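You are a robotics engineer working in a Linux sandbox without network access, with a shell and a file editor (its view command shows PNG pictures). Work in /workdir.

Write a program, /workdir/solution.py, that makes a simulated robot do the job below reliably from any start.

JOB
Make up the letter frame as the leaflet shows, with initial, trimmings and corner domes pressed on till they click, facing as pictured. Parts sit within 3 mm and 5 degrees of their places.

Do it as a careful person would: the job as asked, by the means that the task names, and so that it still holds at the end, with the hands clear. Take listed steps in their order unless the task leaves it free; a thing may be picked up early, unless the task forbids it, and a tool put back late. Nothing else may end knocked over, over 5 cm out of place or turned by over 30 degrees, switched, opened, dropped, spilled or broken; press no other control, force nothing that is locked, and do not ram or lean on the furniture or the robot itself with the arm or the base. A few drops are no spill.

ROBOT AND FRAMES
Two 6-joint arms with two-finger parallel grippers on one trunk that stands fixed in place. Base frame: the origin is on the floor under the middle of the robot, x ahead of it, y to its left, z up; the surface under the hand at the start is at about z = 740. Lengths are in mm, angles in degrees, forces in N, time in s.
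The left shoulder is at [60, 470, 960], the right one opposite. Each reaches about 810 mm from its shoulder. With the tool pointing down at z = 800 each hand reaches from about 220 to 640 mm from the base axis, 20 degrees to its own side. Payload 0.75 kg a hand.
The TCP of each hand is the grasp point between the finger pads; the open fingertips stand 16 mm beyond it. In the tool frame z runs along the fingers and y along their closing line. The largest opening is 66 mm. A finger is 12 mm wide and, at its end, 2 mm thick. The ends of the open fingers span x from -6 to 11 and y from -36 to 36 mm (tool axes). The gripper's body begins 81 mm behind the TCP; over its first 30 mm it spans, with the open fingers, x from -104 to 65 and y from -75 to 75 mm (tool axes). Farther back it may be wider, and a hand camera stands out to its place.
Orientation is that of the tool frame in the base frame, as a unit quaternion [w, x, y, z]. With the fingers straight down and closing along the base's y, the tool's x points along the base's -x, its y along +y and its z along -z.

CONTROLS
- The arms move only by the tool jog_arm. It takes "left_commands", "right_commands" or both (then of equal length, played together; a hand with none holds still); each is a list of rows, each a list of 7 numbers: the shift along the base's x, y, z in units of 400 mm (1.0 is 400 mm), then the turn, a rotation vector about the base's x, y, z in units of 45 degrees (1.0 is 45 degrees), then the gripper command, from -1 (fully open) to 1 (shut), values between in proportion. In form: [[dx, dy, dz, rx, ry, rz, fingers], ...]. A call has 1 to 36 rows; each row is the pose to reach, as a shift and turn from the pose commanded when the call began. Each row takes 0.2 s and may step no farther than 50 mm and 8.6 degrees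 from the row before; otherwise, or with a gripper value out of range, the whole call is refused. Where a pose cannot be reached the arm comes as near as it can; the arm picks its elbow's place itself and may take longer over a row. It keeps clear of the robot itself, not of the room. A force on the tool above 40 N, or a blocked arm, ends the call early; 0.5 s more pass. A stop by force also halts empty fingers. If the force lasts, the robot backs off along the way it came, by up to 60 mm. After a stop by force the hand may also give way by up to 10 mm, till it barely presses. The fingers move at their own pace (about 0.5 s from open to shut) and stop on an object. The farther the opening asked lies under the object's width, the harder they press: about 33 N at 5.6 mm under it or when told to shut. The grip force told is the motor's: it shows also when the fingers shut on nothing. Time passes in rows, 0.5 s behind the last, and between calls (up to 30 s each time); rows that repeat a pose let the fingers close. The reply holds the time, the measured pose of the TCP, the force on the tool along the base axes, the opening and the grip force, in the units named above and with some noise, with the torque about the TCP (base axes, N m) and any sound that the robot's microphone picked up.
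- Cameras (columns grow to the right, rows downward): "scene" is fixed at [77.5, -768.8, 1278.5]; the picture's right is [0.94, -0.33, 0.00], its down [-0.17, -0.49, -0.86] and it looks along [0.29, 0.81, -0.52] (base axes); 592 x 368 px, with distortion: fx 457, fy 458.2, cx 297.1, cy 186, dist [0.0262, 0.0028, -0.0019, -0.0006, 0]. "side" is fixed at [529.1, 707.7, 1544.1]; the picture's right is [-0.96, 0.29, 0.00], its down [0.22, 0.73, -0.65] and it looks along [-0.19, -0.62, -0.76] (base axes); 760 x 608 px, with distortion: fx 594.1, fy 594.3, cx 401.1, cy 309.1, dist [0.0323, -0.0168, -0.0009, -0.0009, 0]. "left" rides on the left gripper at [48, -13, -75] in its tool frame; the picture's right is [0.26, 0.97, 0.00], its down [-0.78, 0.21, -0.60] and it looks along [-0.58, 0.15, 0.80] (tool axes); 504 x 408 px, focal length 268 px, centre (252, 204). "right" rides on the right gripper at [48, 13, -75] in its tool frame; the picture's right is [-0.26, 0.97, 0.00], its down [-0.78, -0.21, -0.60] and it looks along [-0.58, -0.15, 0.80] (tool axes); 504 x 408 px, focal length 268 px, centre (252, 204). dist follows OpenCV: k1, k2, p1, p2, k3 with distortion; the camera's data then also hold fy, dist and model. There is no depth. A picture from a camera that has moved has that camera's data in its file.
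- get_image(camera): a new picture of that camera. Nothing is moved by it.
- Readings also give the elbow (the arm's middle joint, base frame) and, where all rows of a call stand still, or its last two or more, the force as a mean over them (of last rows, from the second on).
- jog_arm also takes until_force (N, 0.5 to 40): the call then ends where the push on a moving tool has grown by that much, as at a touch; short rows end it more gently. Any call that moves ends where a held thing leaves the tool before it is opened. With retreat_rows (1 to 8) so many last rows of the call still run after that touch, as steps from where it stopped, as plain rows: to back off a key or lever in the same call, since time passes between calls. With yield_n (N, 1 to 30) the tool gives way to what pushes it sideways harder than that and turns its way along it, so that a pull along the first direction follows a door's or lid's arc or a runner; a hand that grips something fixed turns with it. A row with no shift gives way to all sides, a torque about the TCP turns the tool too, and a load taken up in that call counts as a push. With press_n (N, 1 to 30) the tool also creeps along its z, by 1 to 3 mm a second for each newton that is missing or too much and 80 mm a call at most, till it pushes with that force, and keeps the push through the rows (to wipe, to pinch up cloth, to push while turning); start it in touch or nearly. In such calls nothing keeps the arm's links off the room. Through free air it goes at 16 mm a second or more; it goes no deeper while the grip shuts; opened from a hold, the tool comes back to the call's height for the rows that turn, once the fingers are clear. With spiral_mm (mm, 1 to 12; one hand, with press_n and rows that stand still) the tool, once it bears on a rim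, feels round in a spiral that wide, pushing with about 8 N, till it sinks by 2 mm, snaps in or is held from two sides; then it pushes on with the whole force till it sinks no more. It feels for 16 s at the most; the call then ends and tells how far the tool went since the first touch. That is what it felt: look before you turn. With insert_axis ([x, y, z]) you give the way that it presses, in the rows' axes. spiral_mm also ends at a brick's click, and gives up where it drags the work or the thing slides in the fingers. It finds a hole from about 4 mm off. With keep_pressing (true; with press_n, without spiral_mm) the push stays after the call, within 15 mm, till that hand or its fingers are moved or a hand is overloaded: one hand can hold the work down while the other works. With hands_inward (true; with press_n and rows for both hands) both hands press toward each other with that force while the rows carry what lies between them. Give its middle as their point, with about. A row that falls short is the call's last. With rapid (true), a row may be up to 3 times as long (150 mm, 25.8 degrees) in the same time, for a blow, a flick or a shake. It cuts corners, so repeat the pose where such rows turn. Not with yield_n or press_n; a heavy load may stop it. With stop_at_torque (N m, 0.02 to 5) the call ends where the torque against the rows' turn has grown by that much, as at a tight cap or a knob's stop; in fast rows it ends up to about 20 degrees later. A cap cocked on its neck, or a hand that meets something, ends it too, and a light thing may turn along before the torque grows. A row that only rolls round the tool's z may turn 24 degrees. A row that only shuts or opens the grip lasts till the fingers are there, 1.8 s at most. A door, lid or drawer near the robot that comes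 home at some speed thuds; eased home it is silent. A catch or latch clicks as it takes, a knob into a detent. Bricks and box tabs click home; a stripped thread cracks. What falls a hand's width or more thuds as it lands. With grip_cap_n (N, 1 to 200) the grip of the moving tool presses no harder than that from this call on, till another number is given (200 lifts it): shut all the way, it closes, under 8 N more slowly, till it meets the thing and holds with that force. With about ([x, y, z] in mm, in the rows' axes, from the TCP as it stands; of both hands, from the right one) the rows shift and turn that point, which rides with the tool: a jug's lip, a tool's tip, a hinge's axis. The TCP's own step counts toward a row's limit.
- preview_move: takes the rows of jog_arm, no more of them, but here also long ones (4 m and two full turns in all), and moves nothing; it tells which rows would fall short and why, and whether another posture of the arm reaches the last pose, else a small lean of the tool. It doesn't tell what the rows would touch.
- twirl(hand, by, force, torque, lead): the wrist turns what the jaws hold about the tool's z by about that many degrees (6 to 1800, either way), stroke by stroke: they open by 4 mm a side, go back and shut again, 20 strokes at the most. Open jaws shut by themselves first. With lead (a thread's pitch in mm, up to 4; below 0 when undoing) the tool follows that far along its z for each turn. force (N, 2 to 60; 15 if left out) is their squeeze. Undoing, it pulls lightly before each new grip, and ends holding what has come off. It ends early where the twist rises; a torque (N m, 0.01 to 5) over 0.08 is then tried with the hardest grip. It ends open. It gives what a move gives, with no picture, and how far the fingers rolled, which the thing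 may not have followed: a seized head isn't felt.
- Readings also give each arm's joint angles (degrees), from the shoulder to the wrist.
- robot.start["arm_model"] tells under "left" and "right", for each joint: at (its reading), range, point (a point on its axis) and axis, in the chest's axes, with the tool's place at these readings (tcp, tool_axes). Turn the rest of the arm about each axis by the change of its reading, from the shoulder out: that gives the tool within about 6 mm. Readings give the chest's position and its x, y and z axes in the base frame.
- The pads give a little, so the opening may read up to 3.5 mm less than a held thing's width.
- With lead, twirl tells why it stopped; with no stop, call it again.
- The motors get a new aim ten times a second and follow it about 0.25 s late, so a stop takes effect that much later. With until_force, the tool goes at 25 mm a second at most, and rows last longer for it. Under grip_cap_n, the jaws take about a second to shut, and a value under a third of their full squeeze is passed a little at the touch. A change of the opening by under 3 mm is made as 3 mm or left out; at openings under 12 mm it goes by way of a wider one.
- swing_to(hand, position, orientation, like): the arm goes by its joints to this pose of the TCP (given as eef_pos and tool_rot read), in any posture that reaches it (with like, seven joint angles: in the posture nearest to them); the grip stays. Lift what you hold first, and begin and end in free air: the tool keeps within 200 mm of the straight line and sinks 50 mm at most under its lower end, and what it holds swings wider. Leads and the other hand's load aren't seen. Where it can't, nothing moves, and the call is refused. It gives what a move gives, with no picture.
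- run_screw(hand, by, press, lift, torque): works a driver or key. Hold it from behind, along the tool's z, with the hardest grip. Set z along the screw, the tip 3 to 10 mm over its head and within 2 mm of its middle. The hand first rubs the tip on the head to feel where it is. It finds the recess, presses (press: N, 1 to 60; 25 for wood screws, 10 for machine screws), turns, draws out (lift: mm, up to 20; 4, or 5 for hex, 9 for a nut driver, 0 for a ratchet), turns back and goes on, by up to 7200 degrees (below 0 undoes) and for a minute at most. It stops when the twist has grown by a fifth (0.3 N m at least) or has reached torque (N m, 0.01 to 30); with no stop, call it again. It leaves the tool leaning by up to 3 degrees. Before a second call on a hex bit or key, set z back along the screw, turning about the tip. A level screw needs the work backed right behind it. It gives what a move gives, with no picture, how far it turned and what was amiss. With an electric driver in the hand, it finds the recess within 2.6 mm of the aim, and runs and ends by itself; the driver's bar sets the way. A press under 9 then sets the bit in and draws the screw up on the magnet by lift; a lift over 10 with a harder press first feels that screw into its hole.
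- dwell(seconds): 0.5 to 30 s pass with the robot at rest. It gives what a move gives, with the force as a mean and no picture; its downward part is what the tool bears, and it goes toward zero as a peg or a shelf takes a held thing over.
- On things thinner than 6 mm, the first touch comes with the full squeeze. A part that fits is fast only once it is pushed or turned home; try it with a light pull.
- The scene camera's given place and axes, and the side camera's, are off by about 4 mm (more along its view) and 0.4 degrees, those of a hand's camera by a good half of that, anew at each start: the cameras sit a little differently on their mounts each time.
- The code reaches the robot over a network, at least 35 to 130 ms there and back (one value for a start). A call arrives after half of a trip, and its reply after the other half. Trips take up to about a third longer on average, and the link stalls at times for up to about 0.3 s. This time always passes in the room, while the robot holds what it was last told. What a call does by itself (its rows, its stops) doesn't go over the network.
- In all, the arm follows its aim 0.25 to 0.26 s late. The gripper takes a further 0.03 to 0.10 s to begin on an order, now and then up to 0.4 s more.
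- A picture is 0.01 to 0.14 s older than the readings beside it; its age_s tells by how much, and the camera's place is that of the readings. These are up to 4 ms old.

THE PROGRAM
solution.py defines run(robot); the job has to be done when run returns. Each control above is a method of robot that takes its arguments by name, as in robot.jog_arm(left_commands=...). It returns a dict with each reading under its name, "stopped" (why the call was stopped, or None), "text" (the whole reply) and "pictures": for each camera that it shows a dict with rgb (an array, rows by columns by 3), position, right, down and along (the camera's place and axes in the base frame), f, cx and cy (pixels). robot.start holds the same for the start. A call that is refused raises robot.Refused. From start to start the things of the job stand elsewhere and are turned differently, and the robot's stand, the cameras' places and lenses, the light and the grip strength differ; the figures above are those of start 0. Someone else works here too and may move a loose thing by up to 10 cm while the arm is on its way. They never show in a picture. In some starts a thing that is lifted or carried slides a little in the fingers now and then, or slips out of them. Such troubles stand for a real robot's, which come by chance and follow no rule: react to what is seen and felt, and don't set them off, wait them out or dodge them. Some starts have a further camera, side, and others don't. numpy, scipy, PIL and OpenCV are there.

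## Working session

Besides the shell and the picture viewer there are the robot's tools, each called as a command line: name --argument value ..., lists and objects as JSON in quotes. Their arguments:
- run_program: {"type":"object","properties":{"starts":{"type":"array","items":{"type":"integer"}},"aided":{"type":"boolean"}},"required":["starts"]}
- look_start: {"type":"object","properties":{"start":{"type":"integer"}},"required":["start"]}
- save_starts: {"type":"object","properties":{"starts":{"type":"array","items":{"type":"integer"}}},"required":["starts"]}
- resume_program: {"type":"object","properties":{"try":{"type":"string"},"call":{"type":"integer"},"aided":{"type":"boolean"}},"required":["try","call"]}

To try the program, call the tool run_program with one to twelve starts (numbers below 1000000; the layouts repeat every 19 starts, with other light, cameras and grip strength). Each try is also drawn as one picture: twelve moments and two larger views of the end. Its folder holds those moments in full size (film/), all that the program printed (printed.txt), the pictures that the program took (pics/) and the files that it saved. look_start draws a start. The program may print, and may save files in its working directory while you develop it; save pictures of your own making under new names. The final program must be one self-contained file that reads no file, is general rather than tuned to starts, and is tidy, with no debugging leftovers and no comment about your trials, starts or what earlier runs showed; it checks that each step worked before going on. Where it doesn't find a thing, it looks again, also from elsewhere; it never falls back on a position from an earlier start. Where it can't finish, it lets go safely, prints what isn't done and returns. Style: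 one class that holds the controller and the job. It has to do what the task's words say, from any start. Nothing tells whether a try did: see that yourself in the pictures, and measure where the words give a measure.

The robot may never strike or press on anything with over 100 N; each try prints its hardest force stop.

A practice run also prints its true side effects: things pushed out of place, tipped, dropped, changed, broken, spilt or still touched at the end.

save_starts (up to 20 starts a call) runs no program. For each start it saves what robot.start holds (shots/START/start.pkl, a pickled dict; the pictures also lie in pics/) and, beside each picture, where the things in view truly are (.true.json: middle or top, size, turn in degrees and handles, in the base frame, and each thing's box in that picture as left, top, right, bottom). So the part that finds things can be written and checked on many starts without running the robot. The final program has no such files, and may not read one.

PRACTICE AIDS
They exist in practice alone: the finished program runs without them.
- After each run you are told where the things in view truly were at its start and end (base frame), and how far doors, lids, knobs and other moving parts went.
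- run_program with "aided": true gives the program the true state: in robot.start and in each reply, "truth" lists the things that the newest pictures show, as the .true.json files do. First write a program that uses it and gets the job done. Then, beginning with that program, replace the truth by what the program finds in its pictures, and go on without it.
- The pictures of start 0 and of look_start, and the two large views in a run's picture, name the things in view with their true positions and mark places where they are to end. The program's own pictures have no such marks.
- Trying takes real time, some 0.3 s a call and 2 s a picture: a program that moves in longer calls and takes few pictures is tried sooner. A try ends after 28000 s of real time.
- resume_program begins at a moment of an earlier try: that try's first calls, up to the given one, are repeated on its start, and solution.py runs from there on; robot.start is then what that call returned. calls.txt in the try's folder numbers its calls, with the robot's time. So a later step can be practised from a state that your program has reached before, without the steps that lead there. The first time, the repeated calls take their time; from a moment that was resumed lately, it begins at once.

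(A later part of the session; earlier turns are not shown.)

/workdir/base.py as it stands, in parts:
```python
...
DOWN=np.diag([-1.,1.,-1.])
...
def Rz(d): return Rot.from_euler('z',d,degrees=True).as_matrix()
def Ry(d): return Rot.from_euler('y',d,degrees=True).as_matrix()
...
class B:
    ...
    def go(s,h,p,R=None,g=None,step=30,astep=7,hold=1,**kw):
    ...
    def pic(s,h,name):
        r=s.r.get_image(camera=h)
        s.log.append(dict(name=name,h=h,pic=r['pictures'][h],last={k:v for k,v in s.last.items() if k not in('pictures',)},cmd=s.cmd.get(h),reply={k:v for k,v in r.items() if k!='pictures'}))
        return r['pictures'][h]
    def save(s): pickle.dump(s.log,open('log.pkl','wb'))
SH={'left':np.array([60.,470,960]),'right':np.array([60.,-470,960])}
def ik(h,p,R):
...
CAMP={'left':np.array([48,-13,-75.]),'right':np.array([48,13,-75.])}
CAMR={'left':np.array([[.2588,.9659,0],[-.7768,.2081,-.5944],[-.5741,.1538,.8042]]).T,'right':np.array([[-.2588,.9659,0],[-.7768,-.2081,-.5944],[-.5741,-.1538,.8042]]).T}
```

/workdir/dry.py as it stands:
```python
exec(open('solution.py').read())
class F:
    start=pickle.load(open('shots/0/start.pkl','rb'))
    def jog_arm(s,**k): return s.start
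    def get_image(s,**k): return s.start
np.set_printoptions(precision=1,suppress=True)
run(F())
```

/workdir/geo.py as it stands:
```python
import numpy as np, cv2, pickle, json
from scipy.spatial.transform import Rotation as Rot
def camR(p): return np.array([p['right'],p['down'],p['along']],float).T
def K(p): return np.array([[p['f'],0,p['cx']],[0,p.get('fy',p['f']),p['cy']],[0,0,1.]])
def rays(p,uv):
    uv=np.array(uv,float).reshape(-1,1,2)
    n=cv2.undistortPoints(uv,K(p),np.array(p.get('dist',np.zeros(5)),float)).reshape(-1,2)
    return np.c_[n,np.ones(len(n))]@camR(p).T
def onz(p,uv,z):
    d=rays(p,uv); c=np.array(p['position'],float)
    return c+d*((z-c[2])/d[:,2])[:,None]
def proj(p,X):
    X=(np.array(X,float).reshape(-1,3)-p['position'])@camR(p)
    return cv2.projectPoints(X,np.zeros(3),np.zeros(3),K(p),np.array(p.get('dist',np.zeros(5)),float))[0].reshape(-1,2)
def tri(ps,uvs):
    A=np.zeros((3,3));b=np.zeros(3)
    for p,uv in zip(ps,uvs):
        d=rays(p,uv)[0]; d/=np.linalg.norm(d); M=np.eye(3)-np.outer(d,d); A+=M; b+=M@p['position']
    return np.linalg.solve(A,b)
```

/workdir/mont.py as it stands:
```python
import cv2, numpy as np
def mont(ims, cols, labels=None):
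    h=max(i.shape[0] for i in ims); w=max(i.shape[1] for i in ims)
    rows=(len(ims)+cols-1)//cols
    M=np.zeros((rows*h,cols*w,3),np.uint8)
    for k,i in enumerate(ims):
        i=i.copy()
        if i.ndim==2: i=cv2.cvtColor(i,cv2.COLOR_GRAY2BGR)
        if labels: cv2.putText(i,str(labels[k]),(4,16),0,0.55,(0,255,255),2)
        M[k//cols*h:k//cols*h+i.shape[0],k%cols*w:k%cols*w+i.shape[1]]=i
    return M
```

View /workdir/v/a.png

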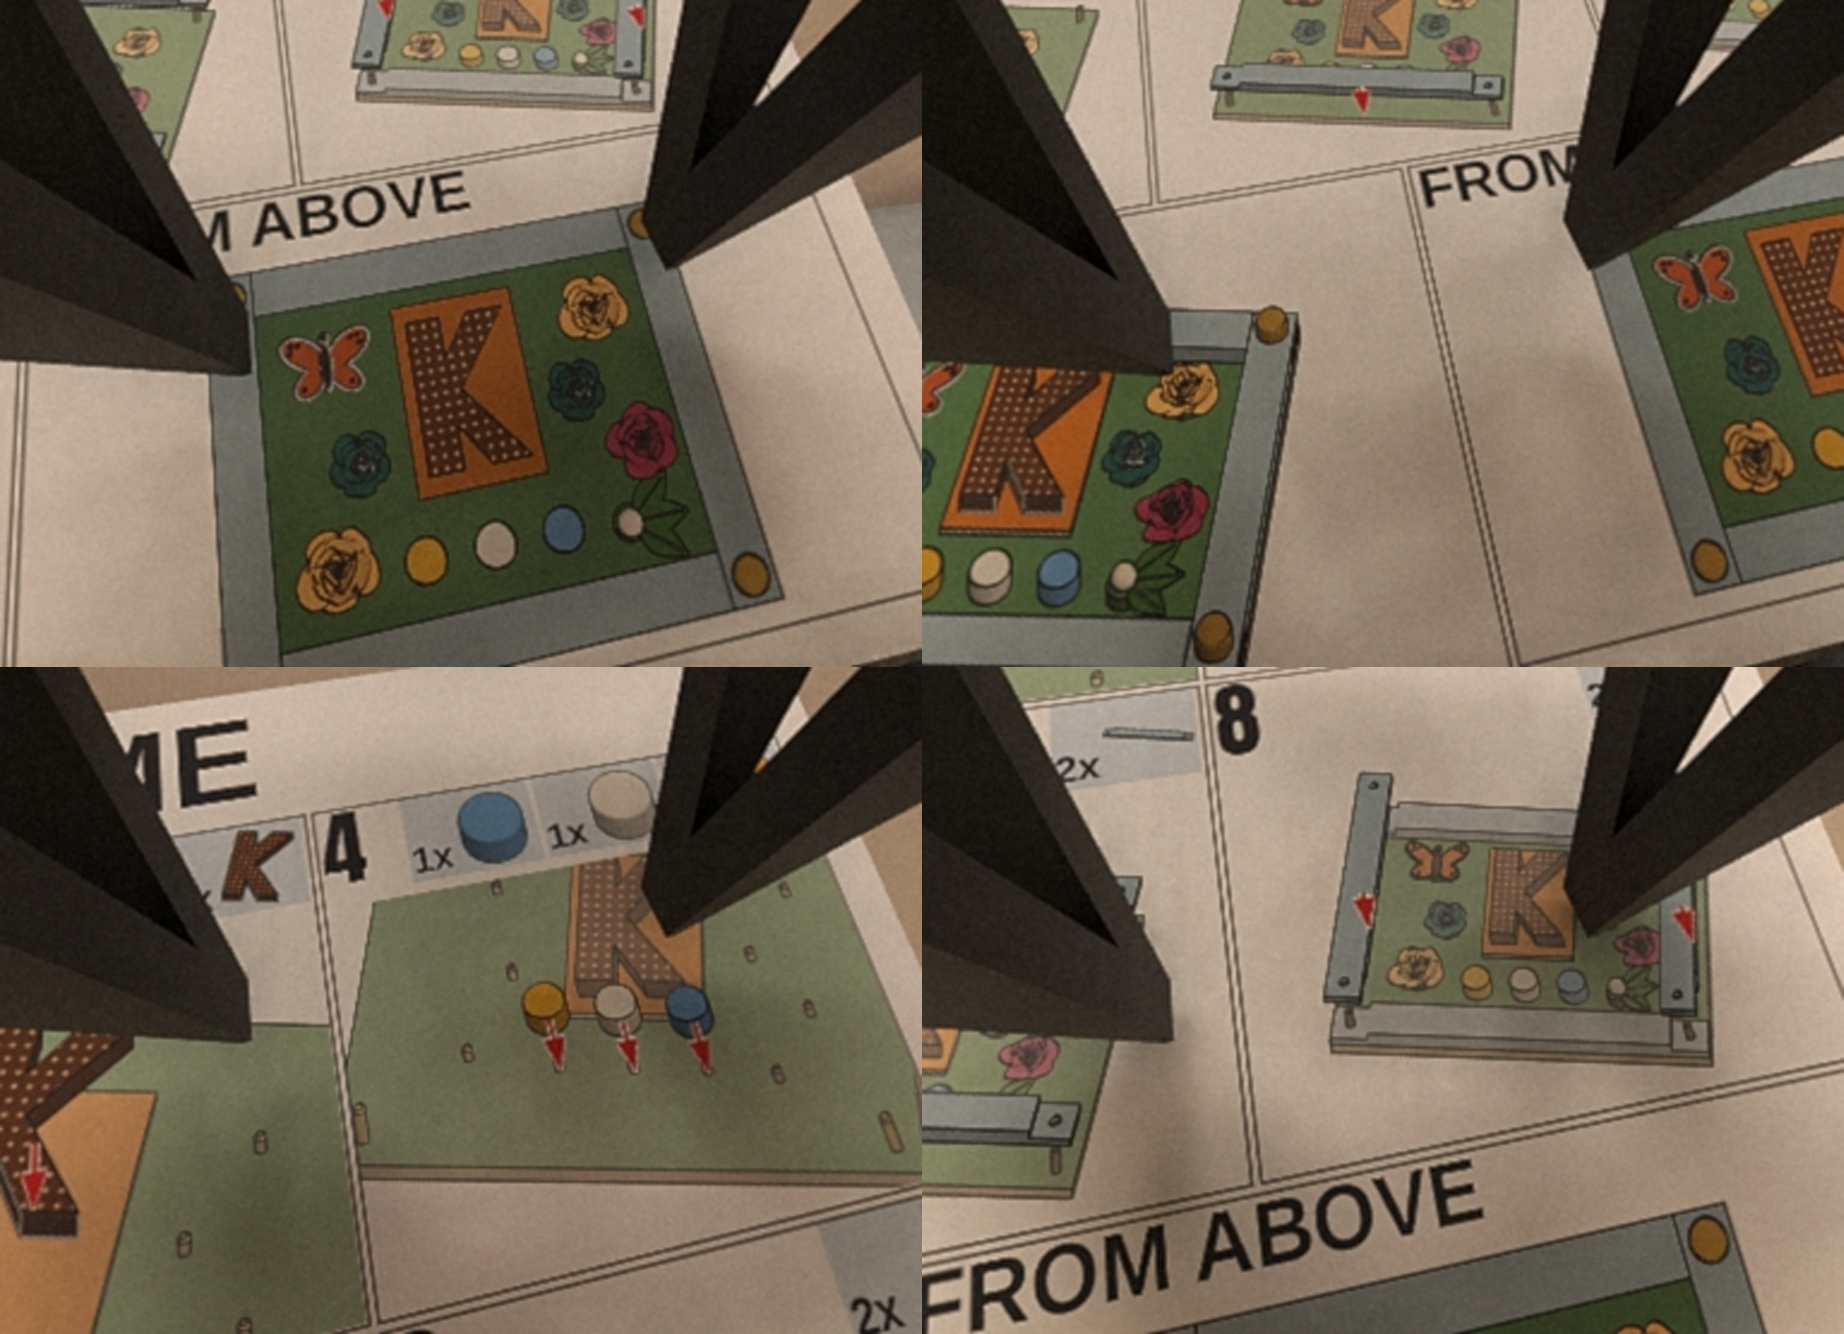

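View /workdir/v/b.png

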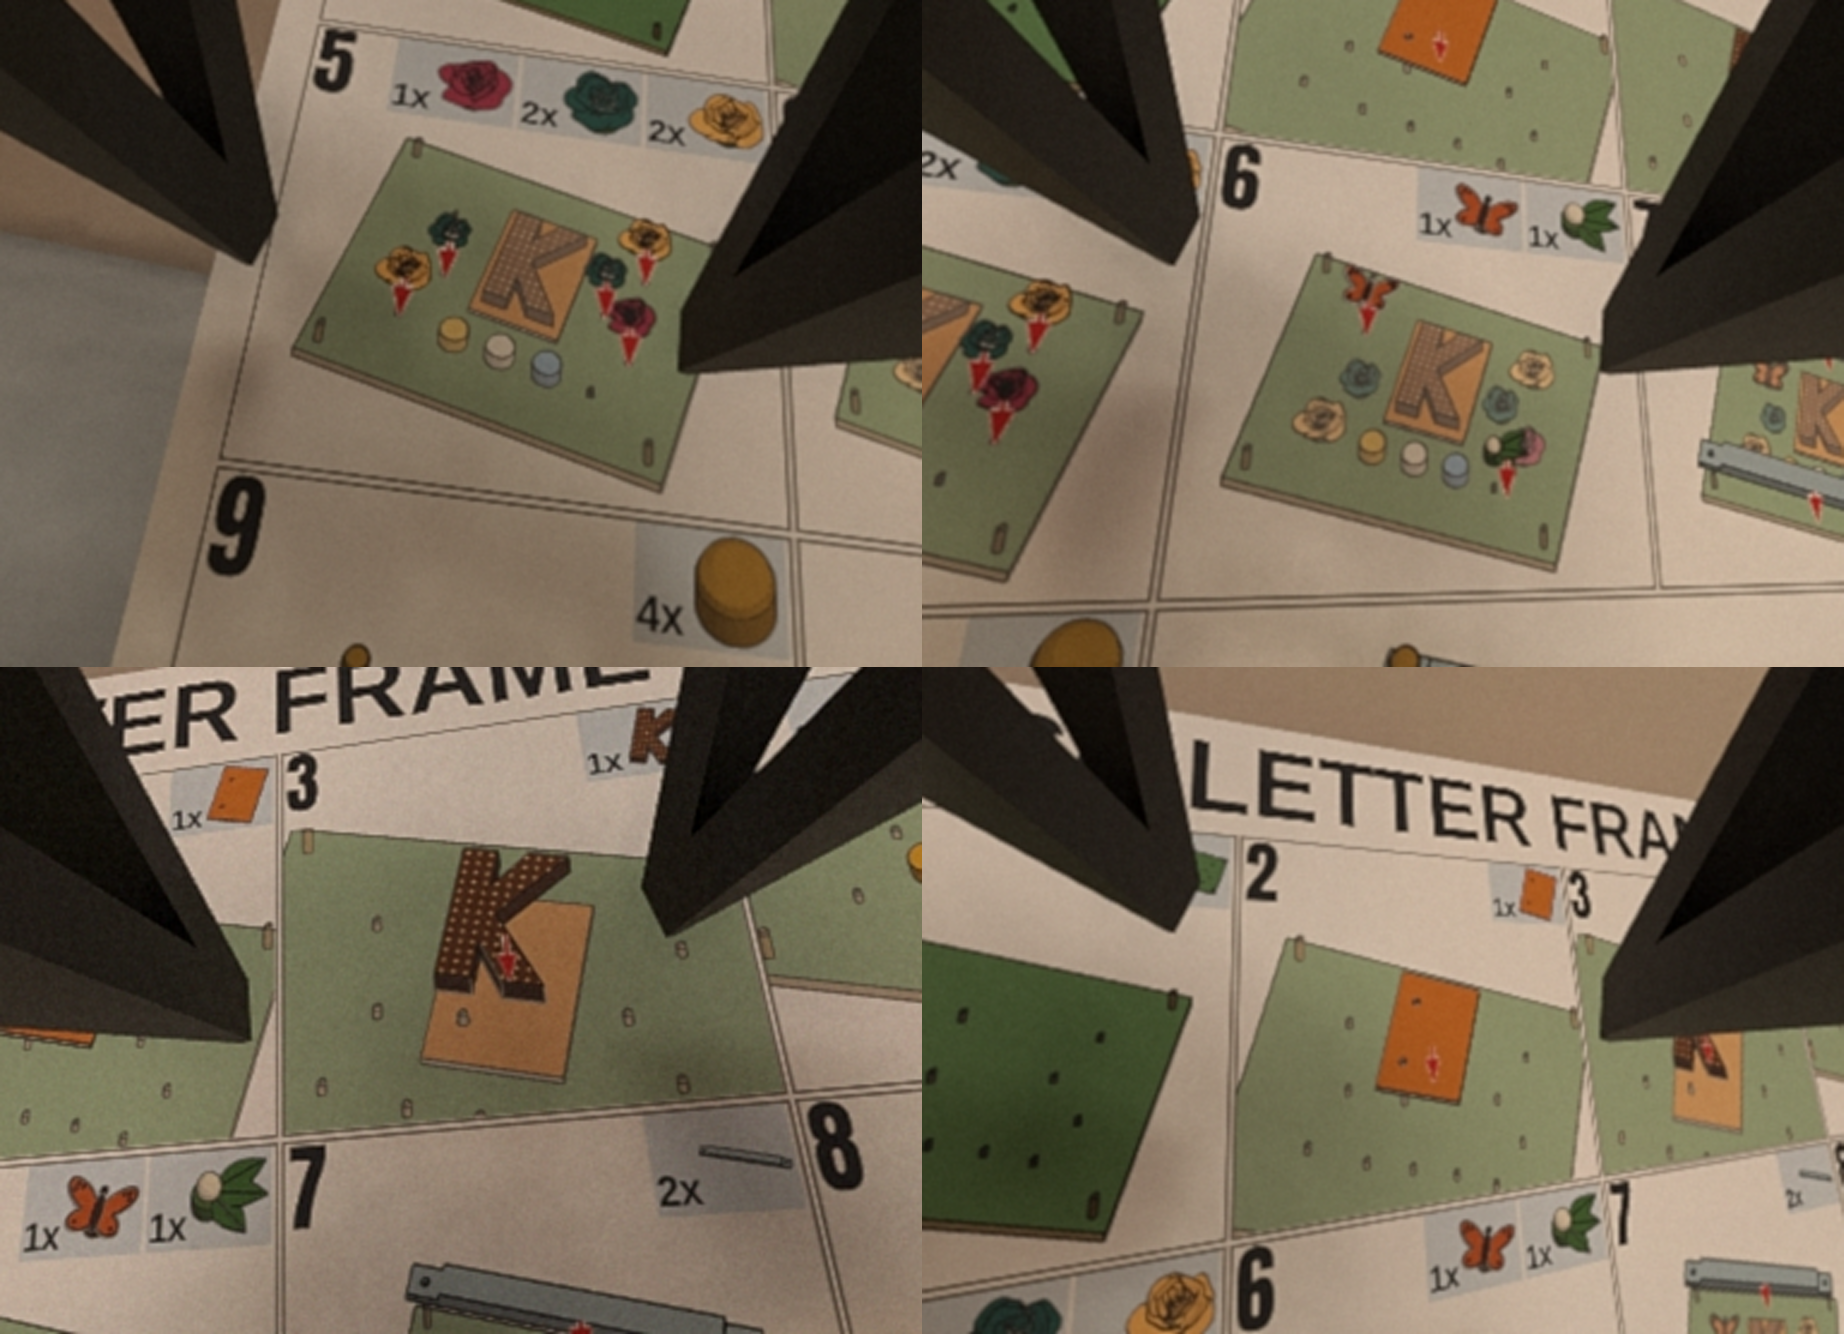

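```bash
cd /workdir; cat > e3.py <<'E'
def run(robot):
    b=B(robot)
    def look(h,T,d,Rt,name,v=-0.4):
        T=np.array(T,float)
        ray=Rt@CAMR[h]@np.array([0,v,1.]); ray/=np.linalg.norm(ray)
        p=T-ray*d-Rt@CAMP[h]
        q=ik(h,p,Rt)
        if q is None or q[1]>68 or p[2]<790: print('skip',name,p,q); return
        b.go(h,p,Rt,hold=2); b.pic(h,name)
    b.go('left',[300,300,1000])
    Z=Ry(20)@DOWN
    look('right',[370,-260,750],260,DOWN,'tray',-0.5)
    for i,(x,y) in enumerate([(295,-200),(290,-300),(350,-290),(420,-170),(460,-210),(465,-320)]):
        look('right',[x,y,755],120,DOWN,f't{i}',-0.45)
    for i,(x,y) in enumerate([(465,-300),(484,-191),(350,-290),(295,-200)]):
        look('right',[x,y,755],125,Ry(-35)@DOWN,f'u{i}',-0.35)
    b.go('right',[300,-150,850],DOWN)
    look('right',[283,-49,750],130,DOWN,'K',-0.45)
    look('right',[400,0,746],150,Rz(30)@DOWN,'b0',-0.4)
    look('right',[440,60,746],230,Rz(30)@DOWN,'b1',-0.4)
    look('right',[440,60,746],190,Rz(50)@Ry(-20)@DOWN,'b2',-0.3)
    b.go('right',[350,-250,1000],DOWN)
    look('left',[440,60,746],260,DOWN,'b3',-0.5)
    look('left',[440,100,746],170,Rz(-30)@DOWN,'b4',-0.4)
    look('left',[400,60,746],140,Rz(-30)@DOWN,'b5',-0.4)
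    look('left',[360,160,746],125,Rz(-30)@DOWN,'b6',-0.4)
    look('left',[265,158,752],130,DOWN,'card',-0.45)
    look('left',[265,158,752],130,Ry(-40)@DOWN,'card2',-0.35)
    look('left',[370,330,752],260,DOWN,'m0',-0.5)
    look('left',[350,270,752],130,Rz(-90)@DOWN,'m1',-0.4)
    look('left',[370,290,752],140,Rz(-90)@Ry(-35)@DOWN,'m2',-0.35)
    b.save()
E
cat base.py e3.py > solution.py; python3 dry.py; rm log.pkl
```

```text
skip b1 [431.8  57.7 893.5] None
```

run_program --starts '[0]' --aided true

```text
start 0: the program ran to its end; ended at 56 s after 49 calls; force stops 0; side effects: none; picture: runs/004_start0/film.png
truly, at the start (base frame, mm): long moulding middle [425.0, 238.0, 746.0], turned 1.0 degrees; short moulding middle [295.0, 308.0, 746.0], turned 7.0 degrees; long moulding middle [326.0, 381.0, 746.0], turned 168.0 degrees; short moulding middle [455.0, 456.0, 746.0], turned -8.0 degrees; mount card middle [265.0, 158.0, 752.0], turned -4.0 degrees; dotted initial middle [283.0, -49.0, 746.0], turned -108.0 degrees; corner dome middle [298.0, -162.0, 751.0], turned -97.0 degrees; corner dome middle [277.0, -335.0, 751.0], turned -97.0 degrees; corner dome middle [351.0, -227.0, 751.0], turned -97.0 degrees; corner dome middle [404.0, -292.0, 751.0], turned -97.0 degrees; large rose middle [411.0, -234.0, 755.0], turned -97.0 degrees; large rose middle [284.0, -277.0, 755.0], turned -27.0 degrees; small rose middle [358.0, -169.0, 753.0], turned -67.0 degrees; small rose middle [456.0, -356.0, 753.0], turned 43.0 degrees; medium rose middle [337.0, -342.0, 754.0], turned -87.0 degrees; leaf sprig middle [484.0, -191.0, 753.0], turned -47.0 degrees
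truly, at the end (base frame, mm): long moulding middle [425.0, 238.0, 746.0], turned 1.0 degrees; short moulding middle [295.0, 308.0, 746.0], turned 7.0 degrees; long moulding middle [326.0, 381.0, 746.0], turned 168.0 degrees; short moulding middle [455.0, 456.0, 746.0], turned -8.0 degrees; mount card middle [265.0, 158.0, 752.0], turned -4.0 degrees; dotted initial middle [283.0, -49.0, 746.0], turned -108.0 degrees; corner dome middle [298.0, -162.0, 751.0], turned -97.0 degrees; corner dome middle [277.0, -335.0, 751.0], turned -97.0 degrees; corner dome middle [351.0, -227.0, 751.0], turned -97.0 degrees; corner dome middle [404.0, -292.0, 751.0], turned -97.0 degrees; large rose middle [411.0, -234.0, 755.0], turned -97.0 degrees; large rose middle [284.0, -277.0, 755.0], turned -27.0 degrees; small rose middle [358.0, -169.0, 753.0], turned -67.0 degrees; small rose middle [456.0, -356.0, 753.0], turned 43.0 degrees; medium rose middle [337.0, -342.0, 754.0], turned -87.0 degrees; leaf sprig middle [484.0, -191.0, 753.0], turned -47.0 degrees
skip b1 [431.82653371  57.66882711 893.50745993] None
```

```bash
cd /workdir; python3 -c "
import pickle
from mont import *
L={l['name']:l for l in pickle.load(open('runs/004_start0/log.pkl','rb'))}
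f=lambda n,s=3,c=(60,180,444,408):cv2.resize(cv2.rotate(L[n]['pic']['rgb'][...,::-1],cv2.ROTATE_180)[c[1]:c[3],c[0]:c[2]],None,fx=s,fy=s,interpolation=cv2.INTER_CUBIC)
cv2.imwrite('v/a.png',mont([f(n,2.2,(40,190,464,408)) for n in ['t0','t2','t4','t5','u0','u2']],2))
cv2.imwrite('v/b.png',mont([f(n,2.2,(40,190,464,408)) for n in ['K','b4','card','card2','m1','m2']],2))
"
```

```text
(no output)
```

View /workdir/v/a.png

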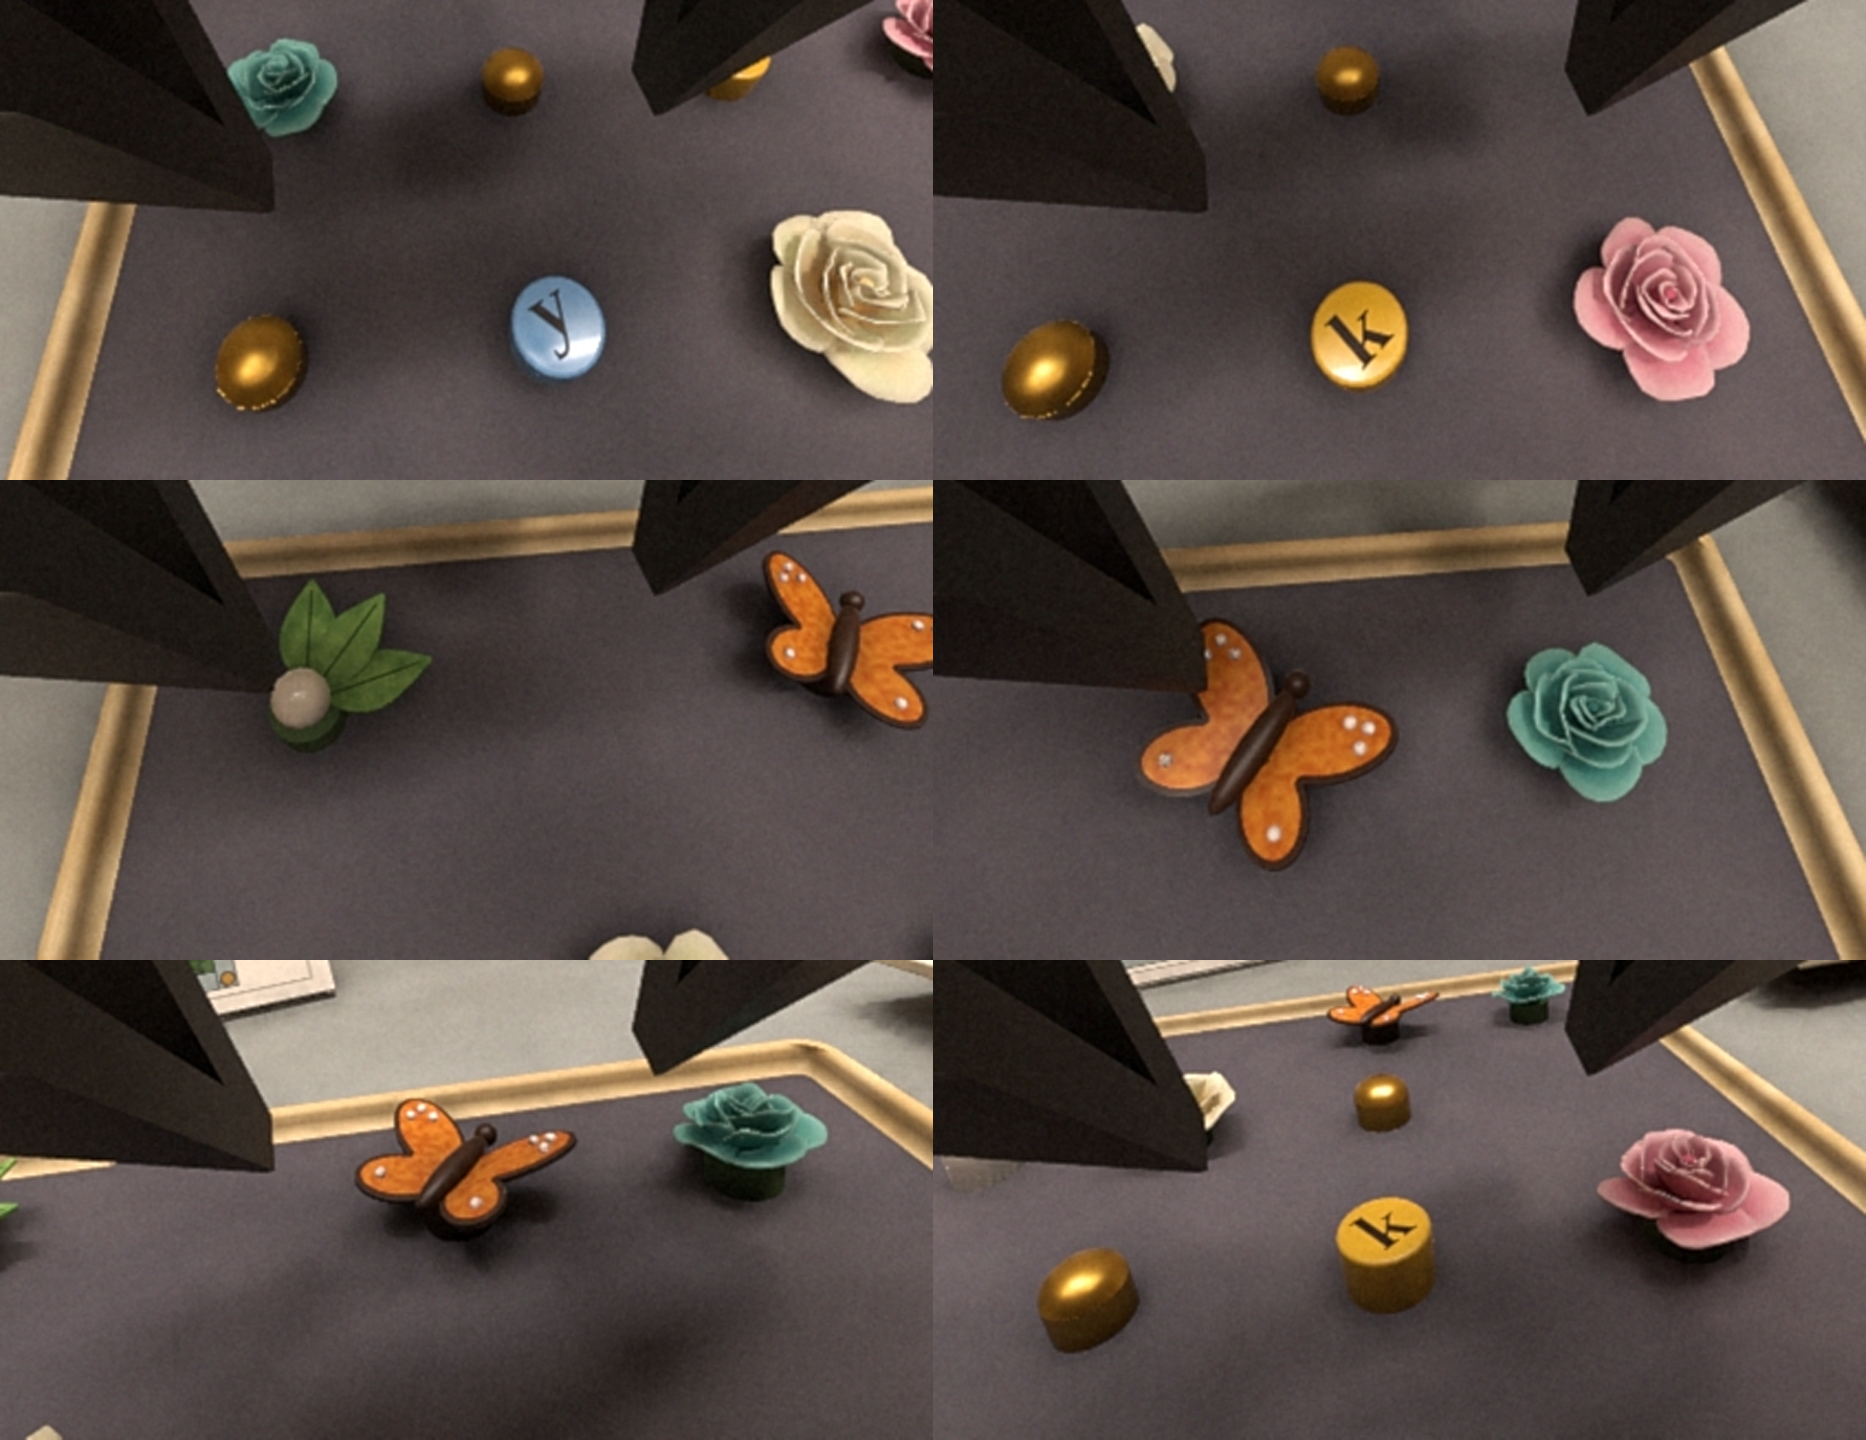

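View /workdir/v/b.png

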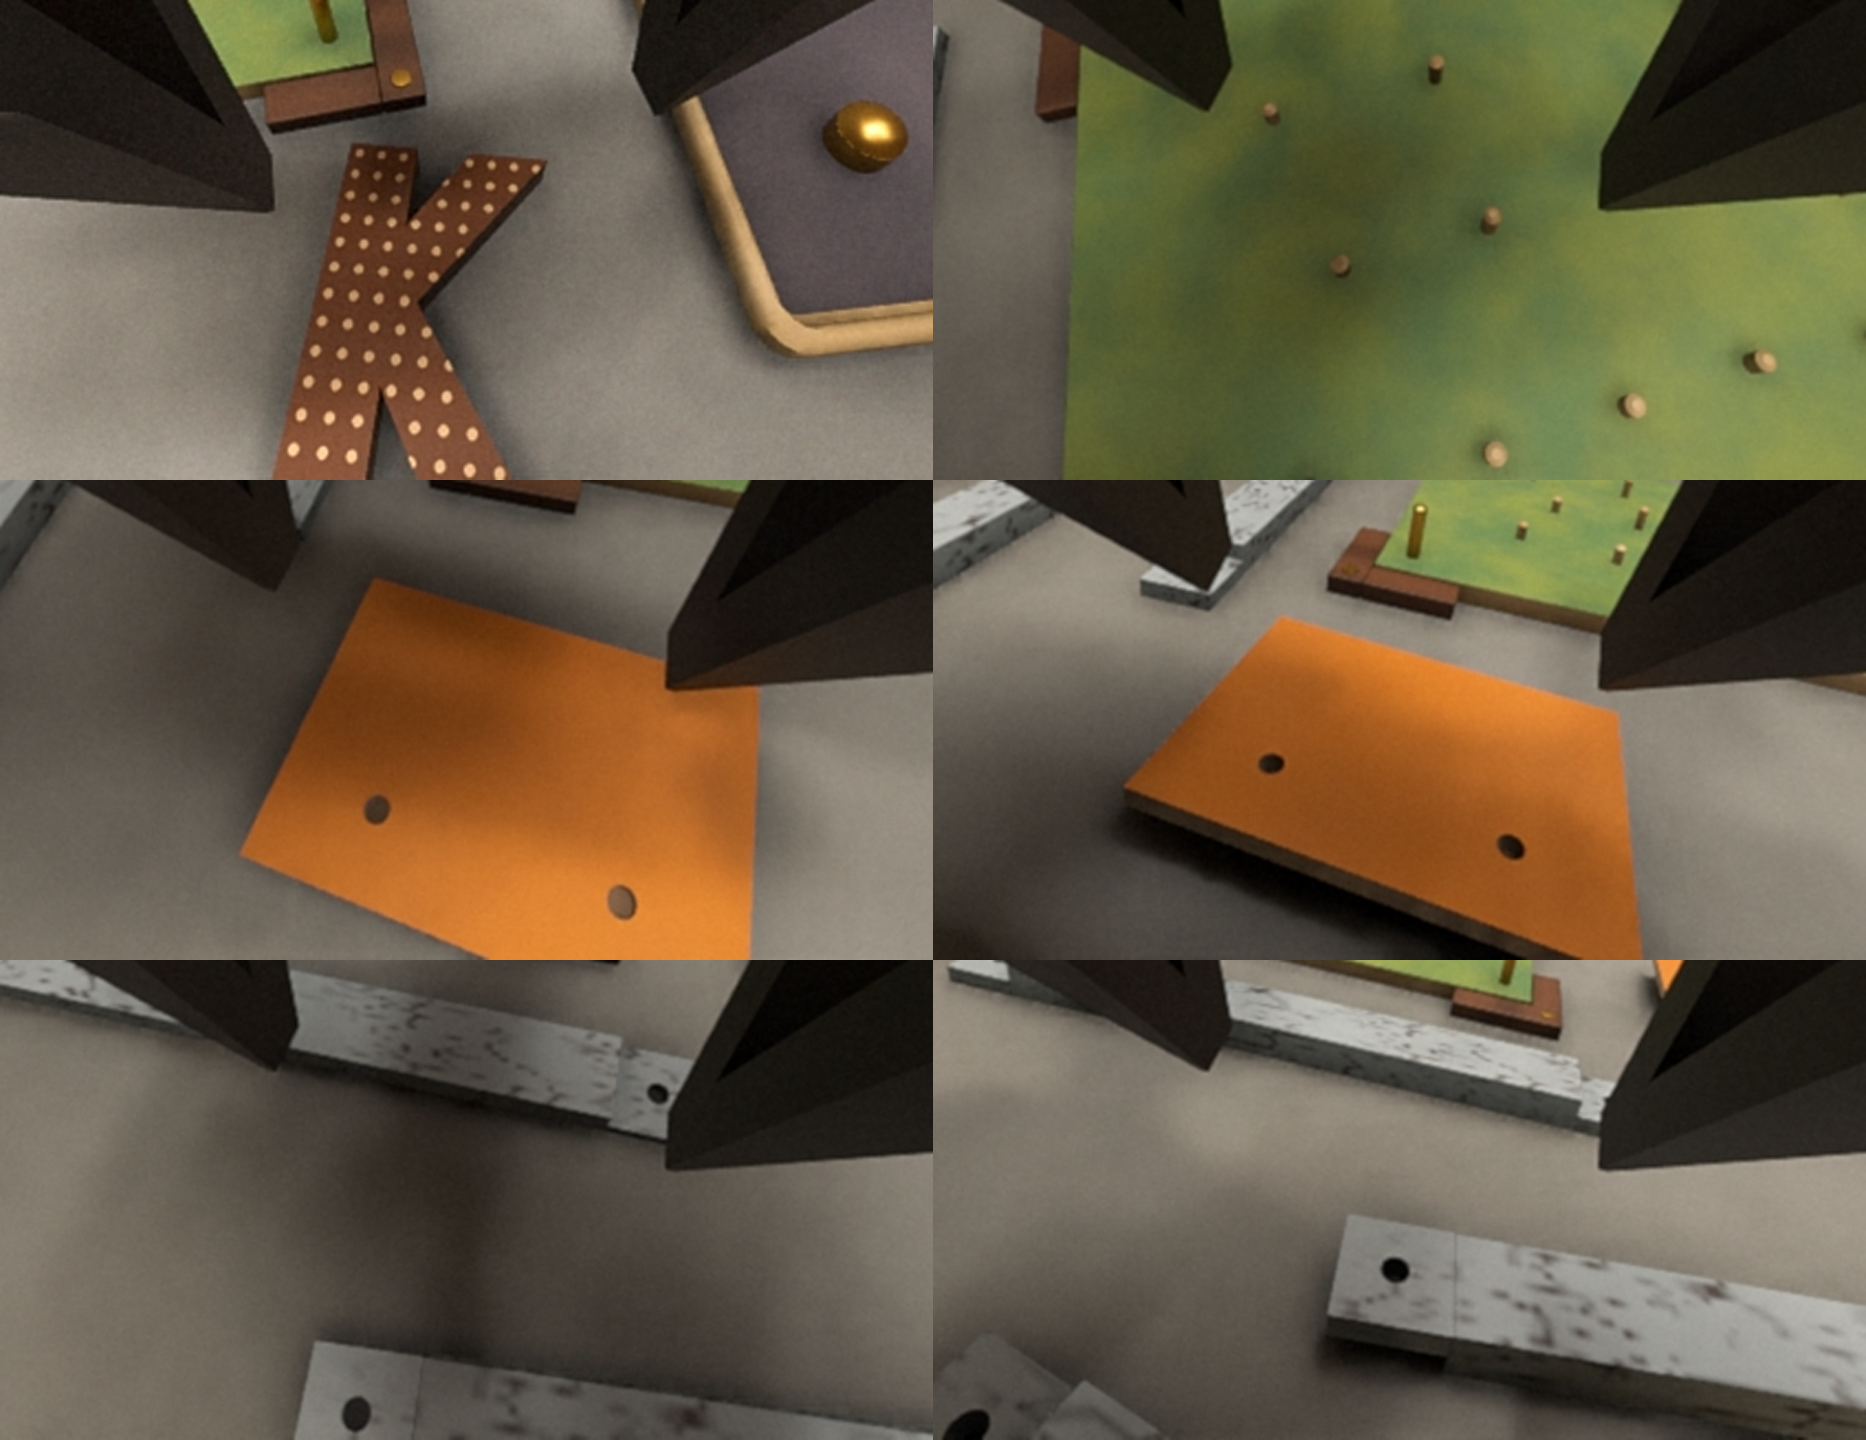

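```bash
cd /workdir; cat > t1.py <<'E'
from geo import *
from mont import *
def topview(p,z,x0=150,x1=800,y0=-550,y1=600,res=2.):
    xs=np.arange(x1,x0,-res); ys=np.arange(y1,y0,-res)
    X,Y=np.meshgrid(xs,ys,indexing='ij')
    uv=proj(p,np.c_[X.ravel(),Y.ravel(),np.full(X.size,z)]).reshape(*X.shape,2).astype(np.float32)
    return cv2.remap(p['rgb'],uv[...,0],uv[...,1],cv2.INTER_LINEAR)
if __name__=='__main__':
  out={}
  for s in range(19):
    P=pickle.load(open(f'shots/{s}/start.pkl','rb'))['pictures']; M=0
    for c in('scene','side'):
        t=topview(P[c],748); h=cv2.cvtColor(t,cv2.COLOR_RGB2HSV)
        m=((h[...,0]>27)&(h[...,0]<55)&(h[...,1]>90)&(h[...,2]>50)).astype(np.uint8)
        m=cv2.morphologyEx(m,cv2.MORPH_OPEN,np.ones((5,5)))
        n,l,st,ce=cv2.connectedComponentsWithStats(m); k=1+np.argmax(st[1:,4]) if n>1 else 0
        r=cv2.minAreaRect(np.argwhere(l==k).astype(np.float32))
        if st[k,4]>np.sum(M) and k: M=st[k,4]; best=r
    (a,b),(w,hh),ang=best
    if w>hh: ang-=90; w,hh=hh,w
    out[s]=(800-2*a,600-2*b,(ang+45)%90-45)
    x,y=out[s][:2]
    print(s,np.round(out[s]),2*round(w),2*round(hh),'dL',round(np.hypot(x-60,y-470)),'dR',round(np.hypot(x-60,y+470)))
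  pickle.dump(out,open('boards.pkl','wb'))
E
python3 t1.py
python3 -c "
from geo import *
from mont import *
L={l['name']:l for l in pickle.load(open('runs/003_start0/log.pkl','rb'))}
im=cv2.rotate(L['r340_50']['pic']['rgb'][...,::-1],cv2.ROTATE_180)
f=lambda x,y:((x+.5)/2.4-.5+60,(y+.5)/2.4-.5+130)
src=np.float32([f(257,316),f(628,247),f(717,553),f(283,654)])
S=5
dst=np.float32([(22,22),(208,22),(208,158),(22,158)])*S
o=cv2.warpPerspective(im,cv2.getPerspectiveTransform(src,dst),(230*S,180*S),flags=cv2.INTER_CUBIC)
o=np.clip(o*1.6,0,255).astype(np.uint8)
cv2.imwrite('v/leaf_top.png',o)
"
```

```text
0 [440.  76.   0.] 180 228 dL 547 dR 665
1 [490.  73.   0.] 180 230 dL 585 dR 693
2 [532.  67.   0.] 184 246 dL 621 dR 715
3 [442.  70.   0.] 180 228 dL 553 dR 661
4 [547.  64.   0.] 182 232 dL 634 dR 723
5 [535. -81.   0.] 178 230 dL 727 dR 614
6 [439.  53.   0.] 178 222 dL 563 dR 646
7 [493.  80.   0.] 186 240 dL 583 dR 700
8 [491.  22.   0.] 182 232 dL 622 dR 654
9 [485.  74.   0.] 178 228 dL 581 dR 690
10 [484.  69.   0.] 180 230 dL 584 dR 686
11 [591.  18.   0.] 178 232 dL 697 dR 721
12 [438. -30.   0.] 180 228 dL 627 dR 580
13 [441. -19.   0.] 182 234 dL 620 dR 590
14 [541.  14.   0.] 178 228 dL 663 dR 682
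15 [543.  17.   0.] 178 230 dL 662 dR 686
16 [537. -22.   0.] 178 228 dL 685 dR 654
17 [495. 123.  -1.] 180 232 dL 556 dR 736
18 [593.  76.   0.] 182 232 dL 663 dR 763
```

View /workdir/v/leaf_top.png

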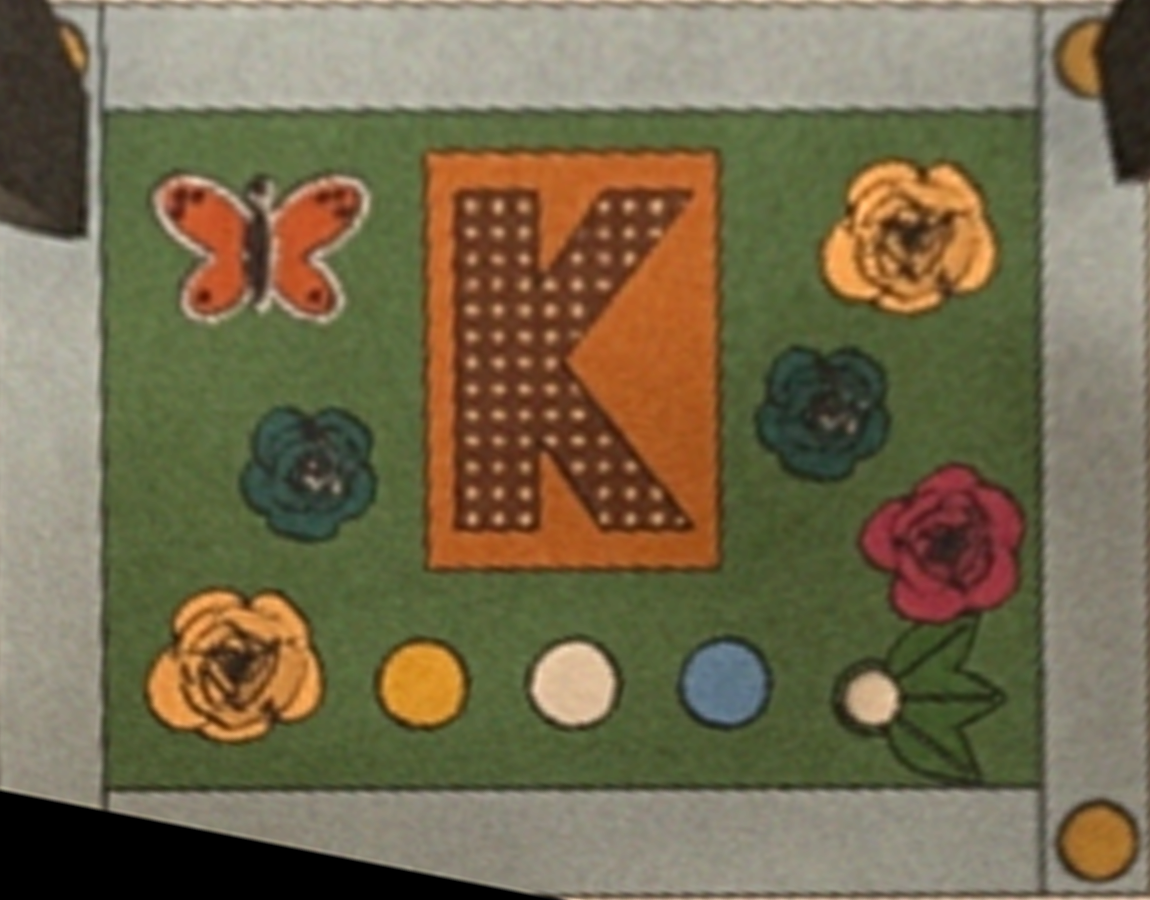

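```bash
cd /workdir; cat > e4.py <<'E'
def run(robot):
    b=B(robot); rng=np.random.default_rng(1)
    BL=np.array([562,150,742.]); n=np.array([-0.853,-0.177,0.4905])
    body=np.array([[0,36,16],[0,-36,16],[-104,30,-81],[-104,-30,-81],[-120,0,-100],[65,20,-75],[65,-20,-75],[20,75,-81],[20,-75,-81],[-20,75,-81],[-20,-75,-81.]])
    for h,o in(('right','left'),('left','right')):
        sg=1 if h=='left' else -1
        b.go(h,b.cmd[h][0]*[1,1,0]+[0,0,1000])
        b.go(o,[300,-sg*330,1000],DOWN)
        poses=[]
        while len(poses)<36:
            T=np.array([rng.uniform(410,540),rng.uniform(-40,190),rng.uniform(795,870)])
            rad=np.degrees(np.arctan2(T[1]-SH[h][1],T[0]-60))
            hd=rad+rng.uniform(-50,50); tl=rng.uniform(-5,42)
            R=Rz(hd)@Ry(-tl)@DOWN; p=T-12*R[:,2]; q=ik(h,p,R); pts=body@R.T+p
            if q is None or q[1]>66 or q[2]<22 or ((pts-BL)@n).min()<22 or pts[:,2].min()<788: continue
            c=p+R@CAMP[h]; d=R@CAMR[h]@[0,-.45,1]; g=c+d*(748-c[2])/d[2]
            if abs(g[0]-440)>65 or abs(g[1]-76)>85: continue
            poses.append((hd,tl,p,R))
        poses.sort(key=lambda a:a[0]+(a[1]>20)*200)
        for i,(hd,tl,p,R) in enumerate(poses):
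            b.go(h,p,R,g=[-1,-1,0.1,0.5,-1,1][i%6],hold=2); b.pic(h,f'{h}{i}')
            if i in(8,27):
                for j,d in enumerate([(1,0,0),(2,0,0),(4,0,0),(8,0,0),(6,0,0),(4,0,0),(0,0,0),(0,2,0),(0,4,0),(0,8,0),(0,4,0),(0,0,0),(0,0,3),(0,0,8),(0,0,16),(0,0,12),(0,0,8),(0,0,0)]):
                    b.go(h,p+d,R,hold=0); b.pic(h,f'{h}{i}s{j}')
                b.last=robot.dwell(seconds=5); b.pic(h,f'{h}{i}d')
    b.save()
E
cat base.py e4.py > solution.py; python3 dry.py; rm log.pkl
```

```text
Traceback (most recent call last):
  File "/workdir/dry.py", line 7, in <module>
    run(F())
    ~~~^^^^^
  File "<string>", line 65, in run
AttributeError: 'F' object has no attribute 'dwell'
rm: cannot remove 'log.pkl': No such file or directory
```

run_program --starts '[0]' --aided true

```text
start 0: the program ran to its end; ended at 224 s after 300 calls; force stops 0; side effects: none; picture: runs/005_start0/film.png
truly, at the start (base frame, mm): long moulding middle [425.0, 238.0, 746.0], turned 1.0 degrees; short moulding middle [295.0, 308.0, 746.0], turned 7.0 degrees; long moulding middle [326.0, 381.0, 746.0], turned 168.0 degrees; short moulding middle [455.0, 456.0, 746.0], turned -8.0 degrees; mount card middle [265.0, 158.0, 752.0], turned -4.0 degrees; dotted initial middle [283.0, -49.0, 746.0], turned -108.0 degrees; corner dome middle [298.0, -162.0, 751.0], turned -97.0 degrees; corner dome middle [277.0, -335.0, 751.0], turned -97.0 degrees; corner dome middle [351.0, -227.0, 751.0], turned -97.0 degrees; corner dome middle [404.0, -292.0, 751.0], turned -97.0 degrees; large rose middle [411.0, -234.0, 755.0], turned -97.0 degrees; large rose middle [284.0, -277.0, 755.0], turned -27.0 degrees; small rose middle [358.0, -169.0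, 753.0], turned -67.0 degrees; small rose middle [456.0, -356.0, 753.0], turned 43.0 degrees; medium rose middle [337.0, -342.0, 754.0], turned -87.0 degrees; leaf sprig middle [484.0, -191.0, 753.0], turned -47.0 degrees
truly, at the end (base frame, mm): long moulding middle [425.0, 238.0, 746.0], turned 1.0 degrees; short moulding middle [295.0, 308.0, 746.0], turned 7.0 degrees; long moulding middle [326.0, 381.0, 746.0], turned 168.0 degrees; short moulding middle [455.0, 456.0, 746.0], turned -8.0 degrees; mount card middle [265.0, 158.0, 752.0], turned -4.0 degrees; dotted initial middle [283.0, -49.0, 746.0], turned -108.0 degrees; corner dome middle [298.0, -162.0, 751.0], turned -97.0 degrees; corner dome middle [277.0, -335.0, 751.0], turned -97.0 degrees; corner dome middle [351.0, -227.0, 751.0], turned -97.0 degrees; corner dome middle [404.0, -292.0, 751.0], turned -97.0 degrees; large rose middle [411.0, -234.0, 755.0], turned -97.0 degrees; large rose middle [284.0, -277.0, 755.0], turned -27.0 degrees; small rose middle [358.0, -169.0, 753.0], turned -67.0 degrees; small rose middle [456.0, -356.0, 753.0], turned 43.0 degrees; medium rose middle [337.0, -342.0, 754.0], turned -87.0 degrees; leaf sprig middle [484.0, -191.0, 753.0], turned -47.0 degrees
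```

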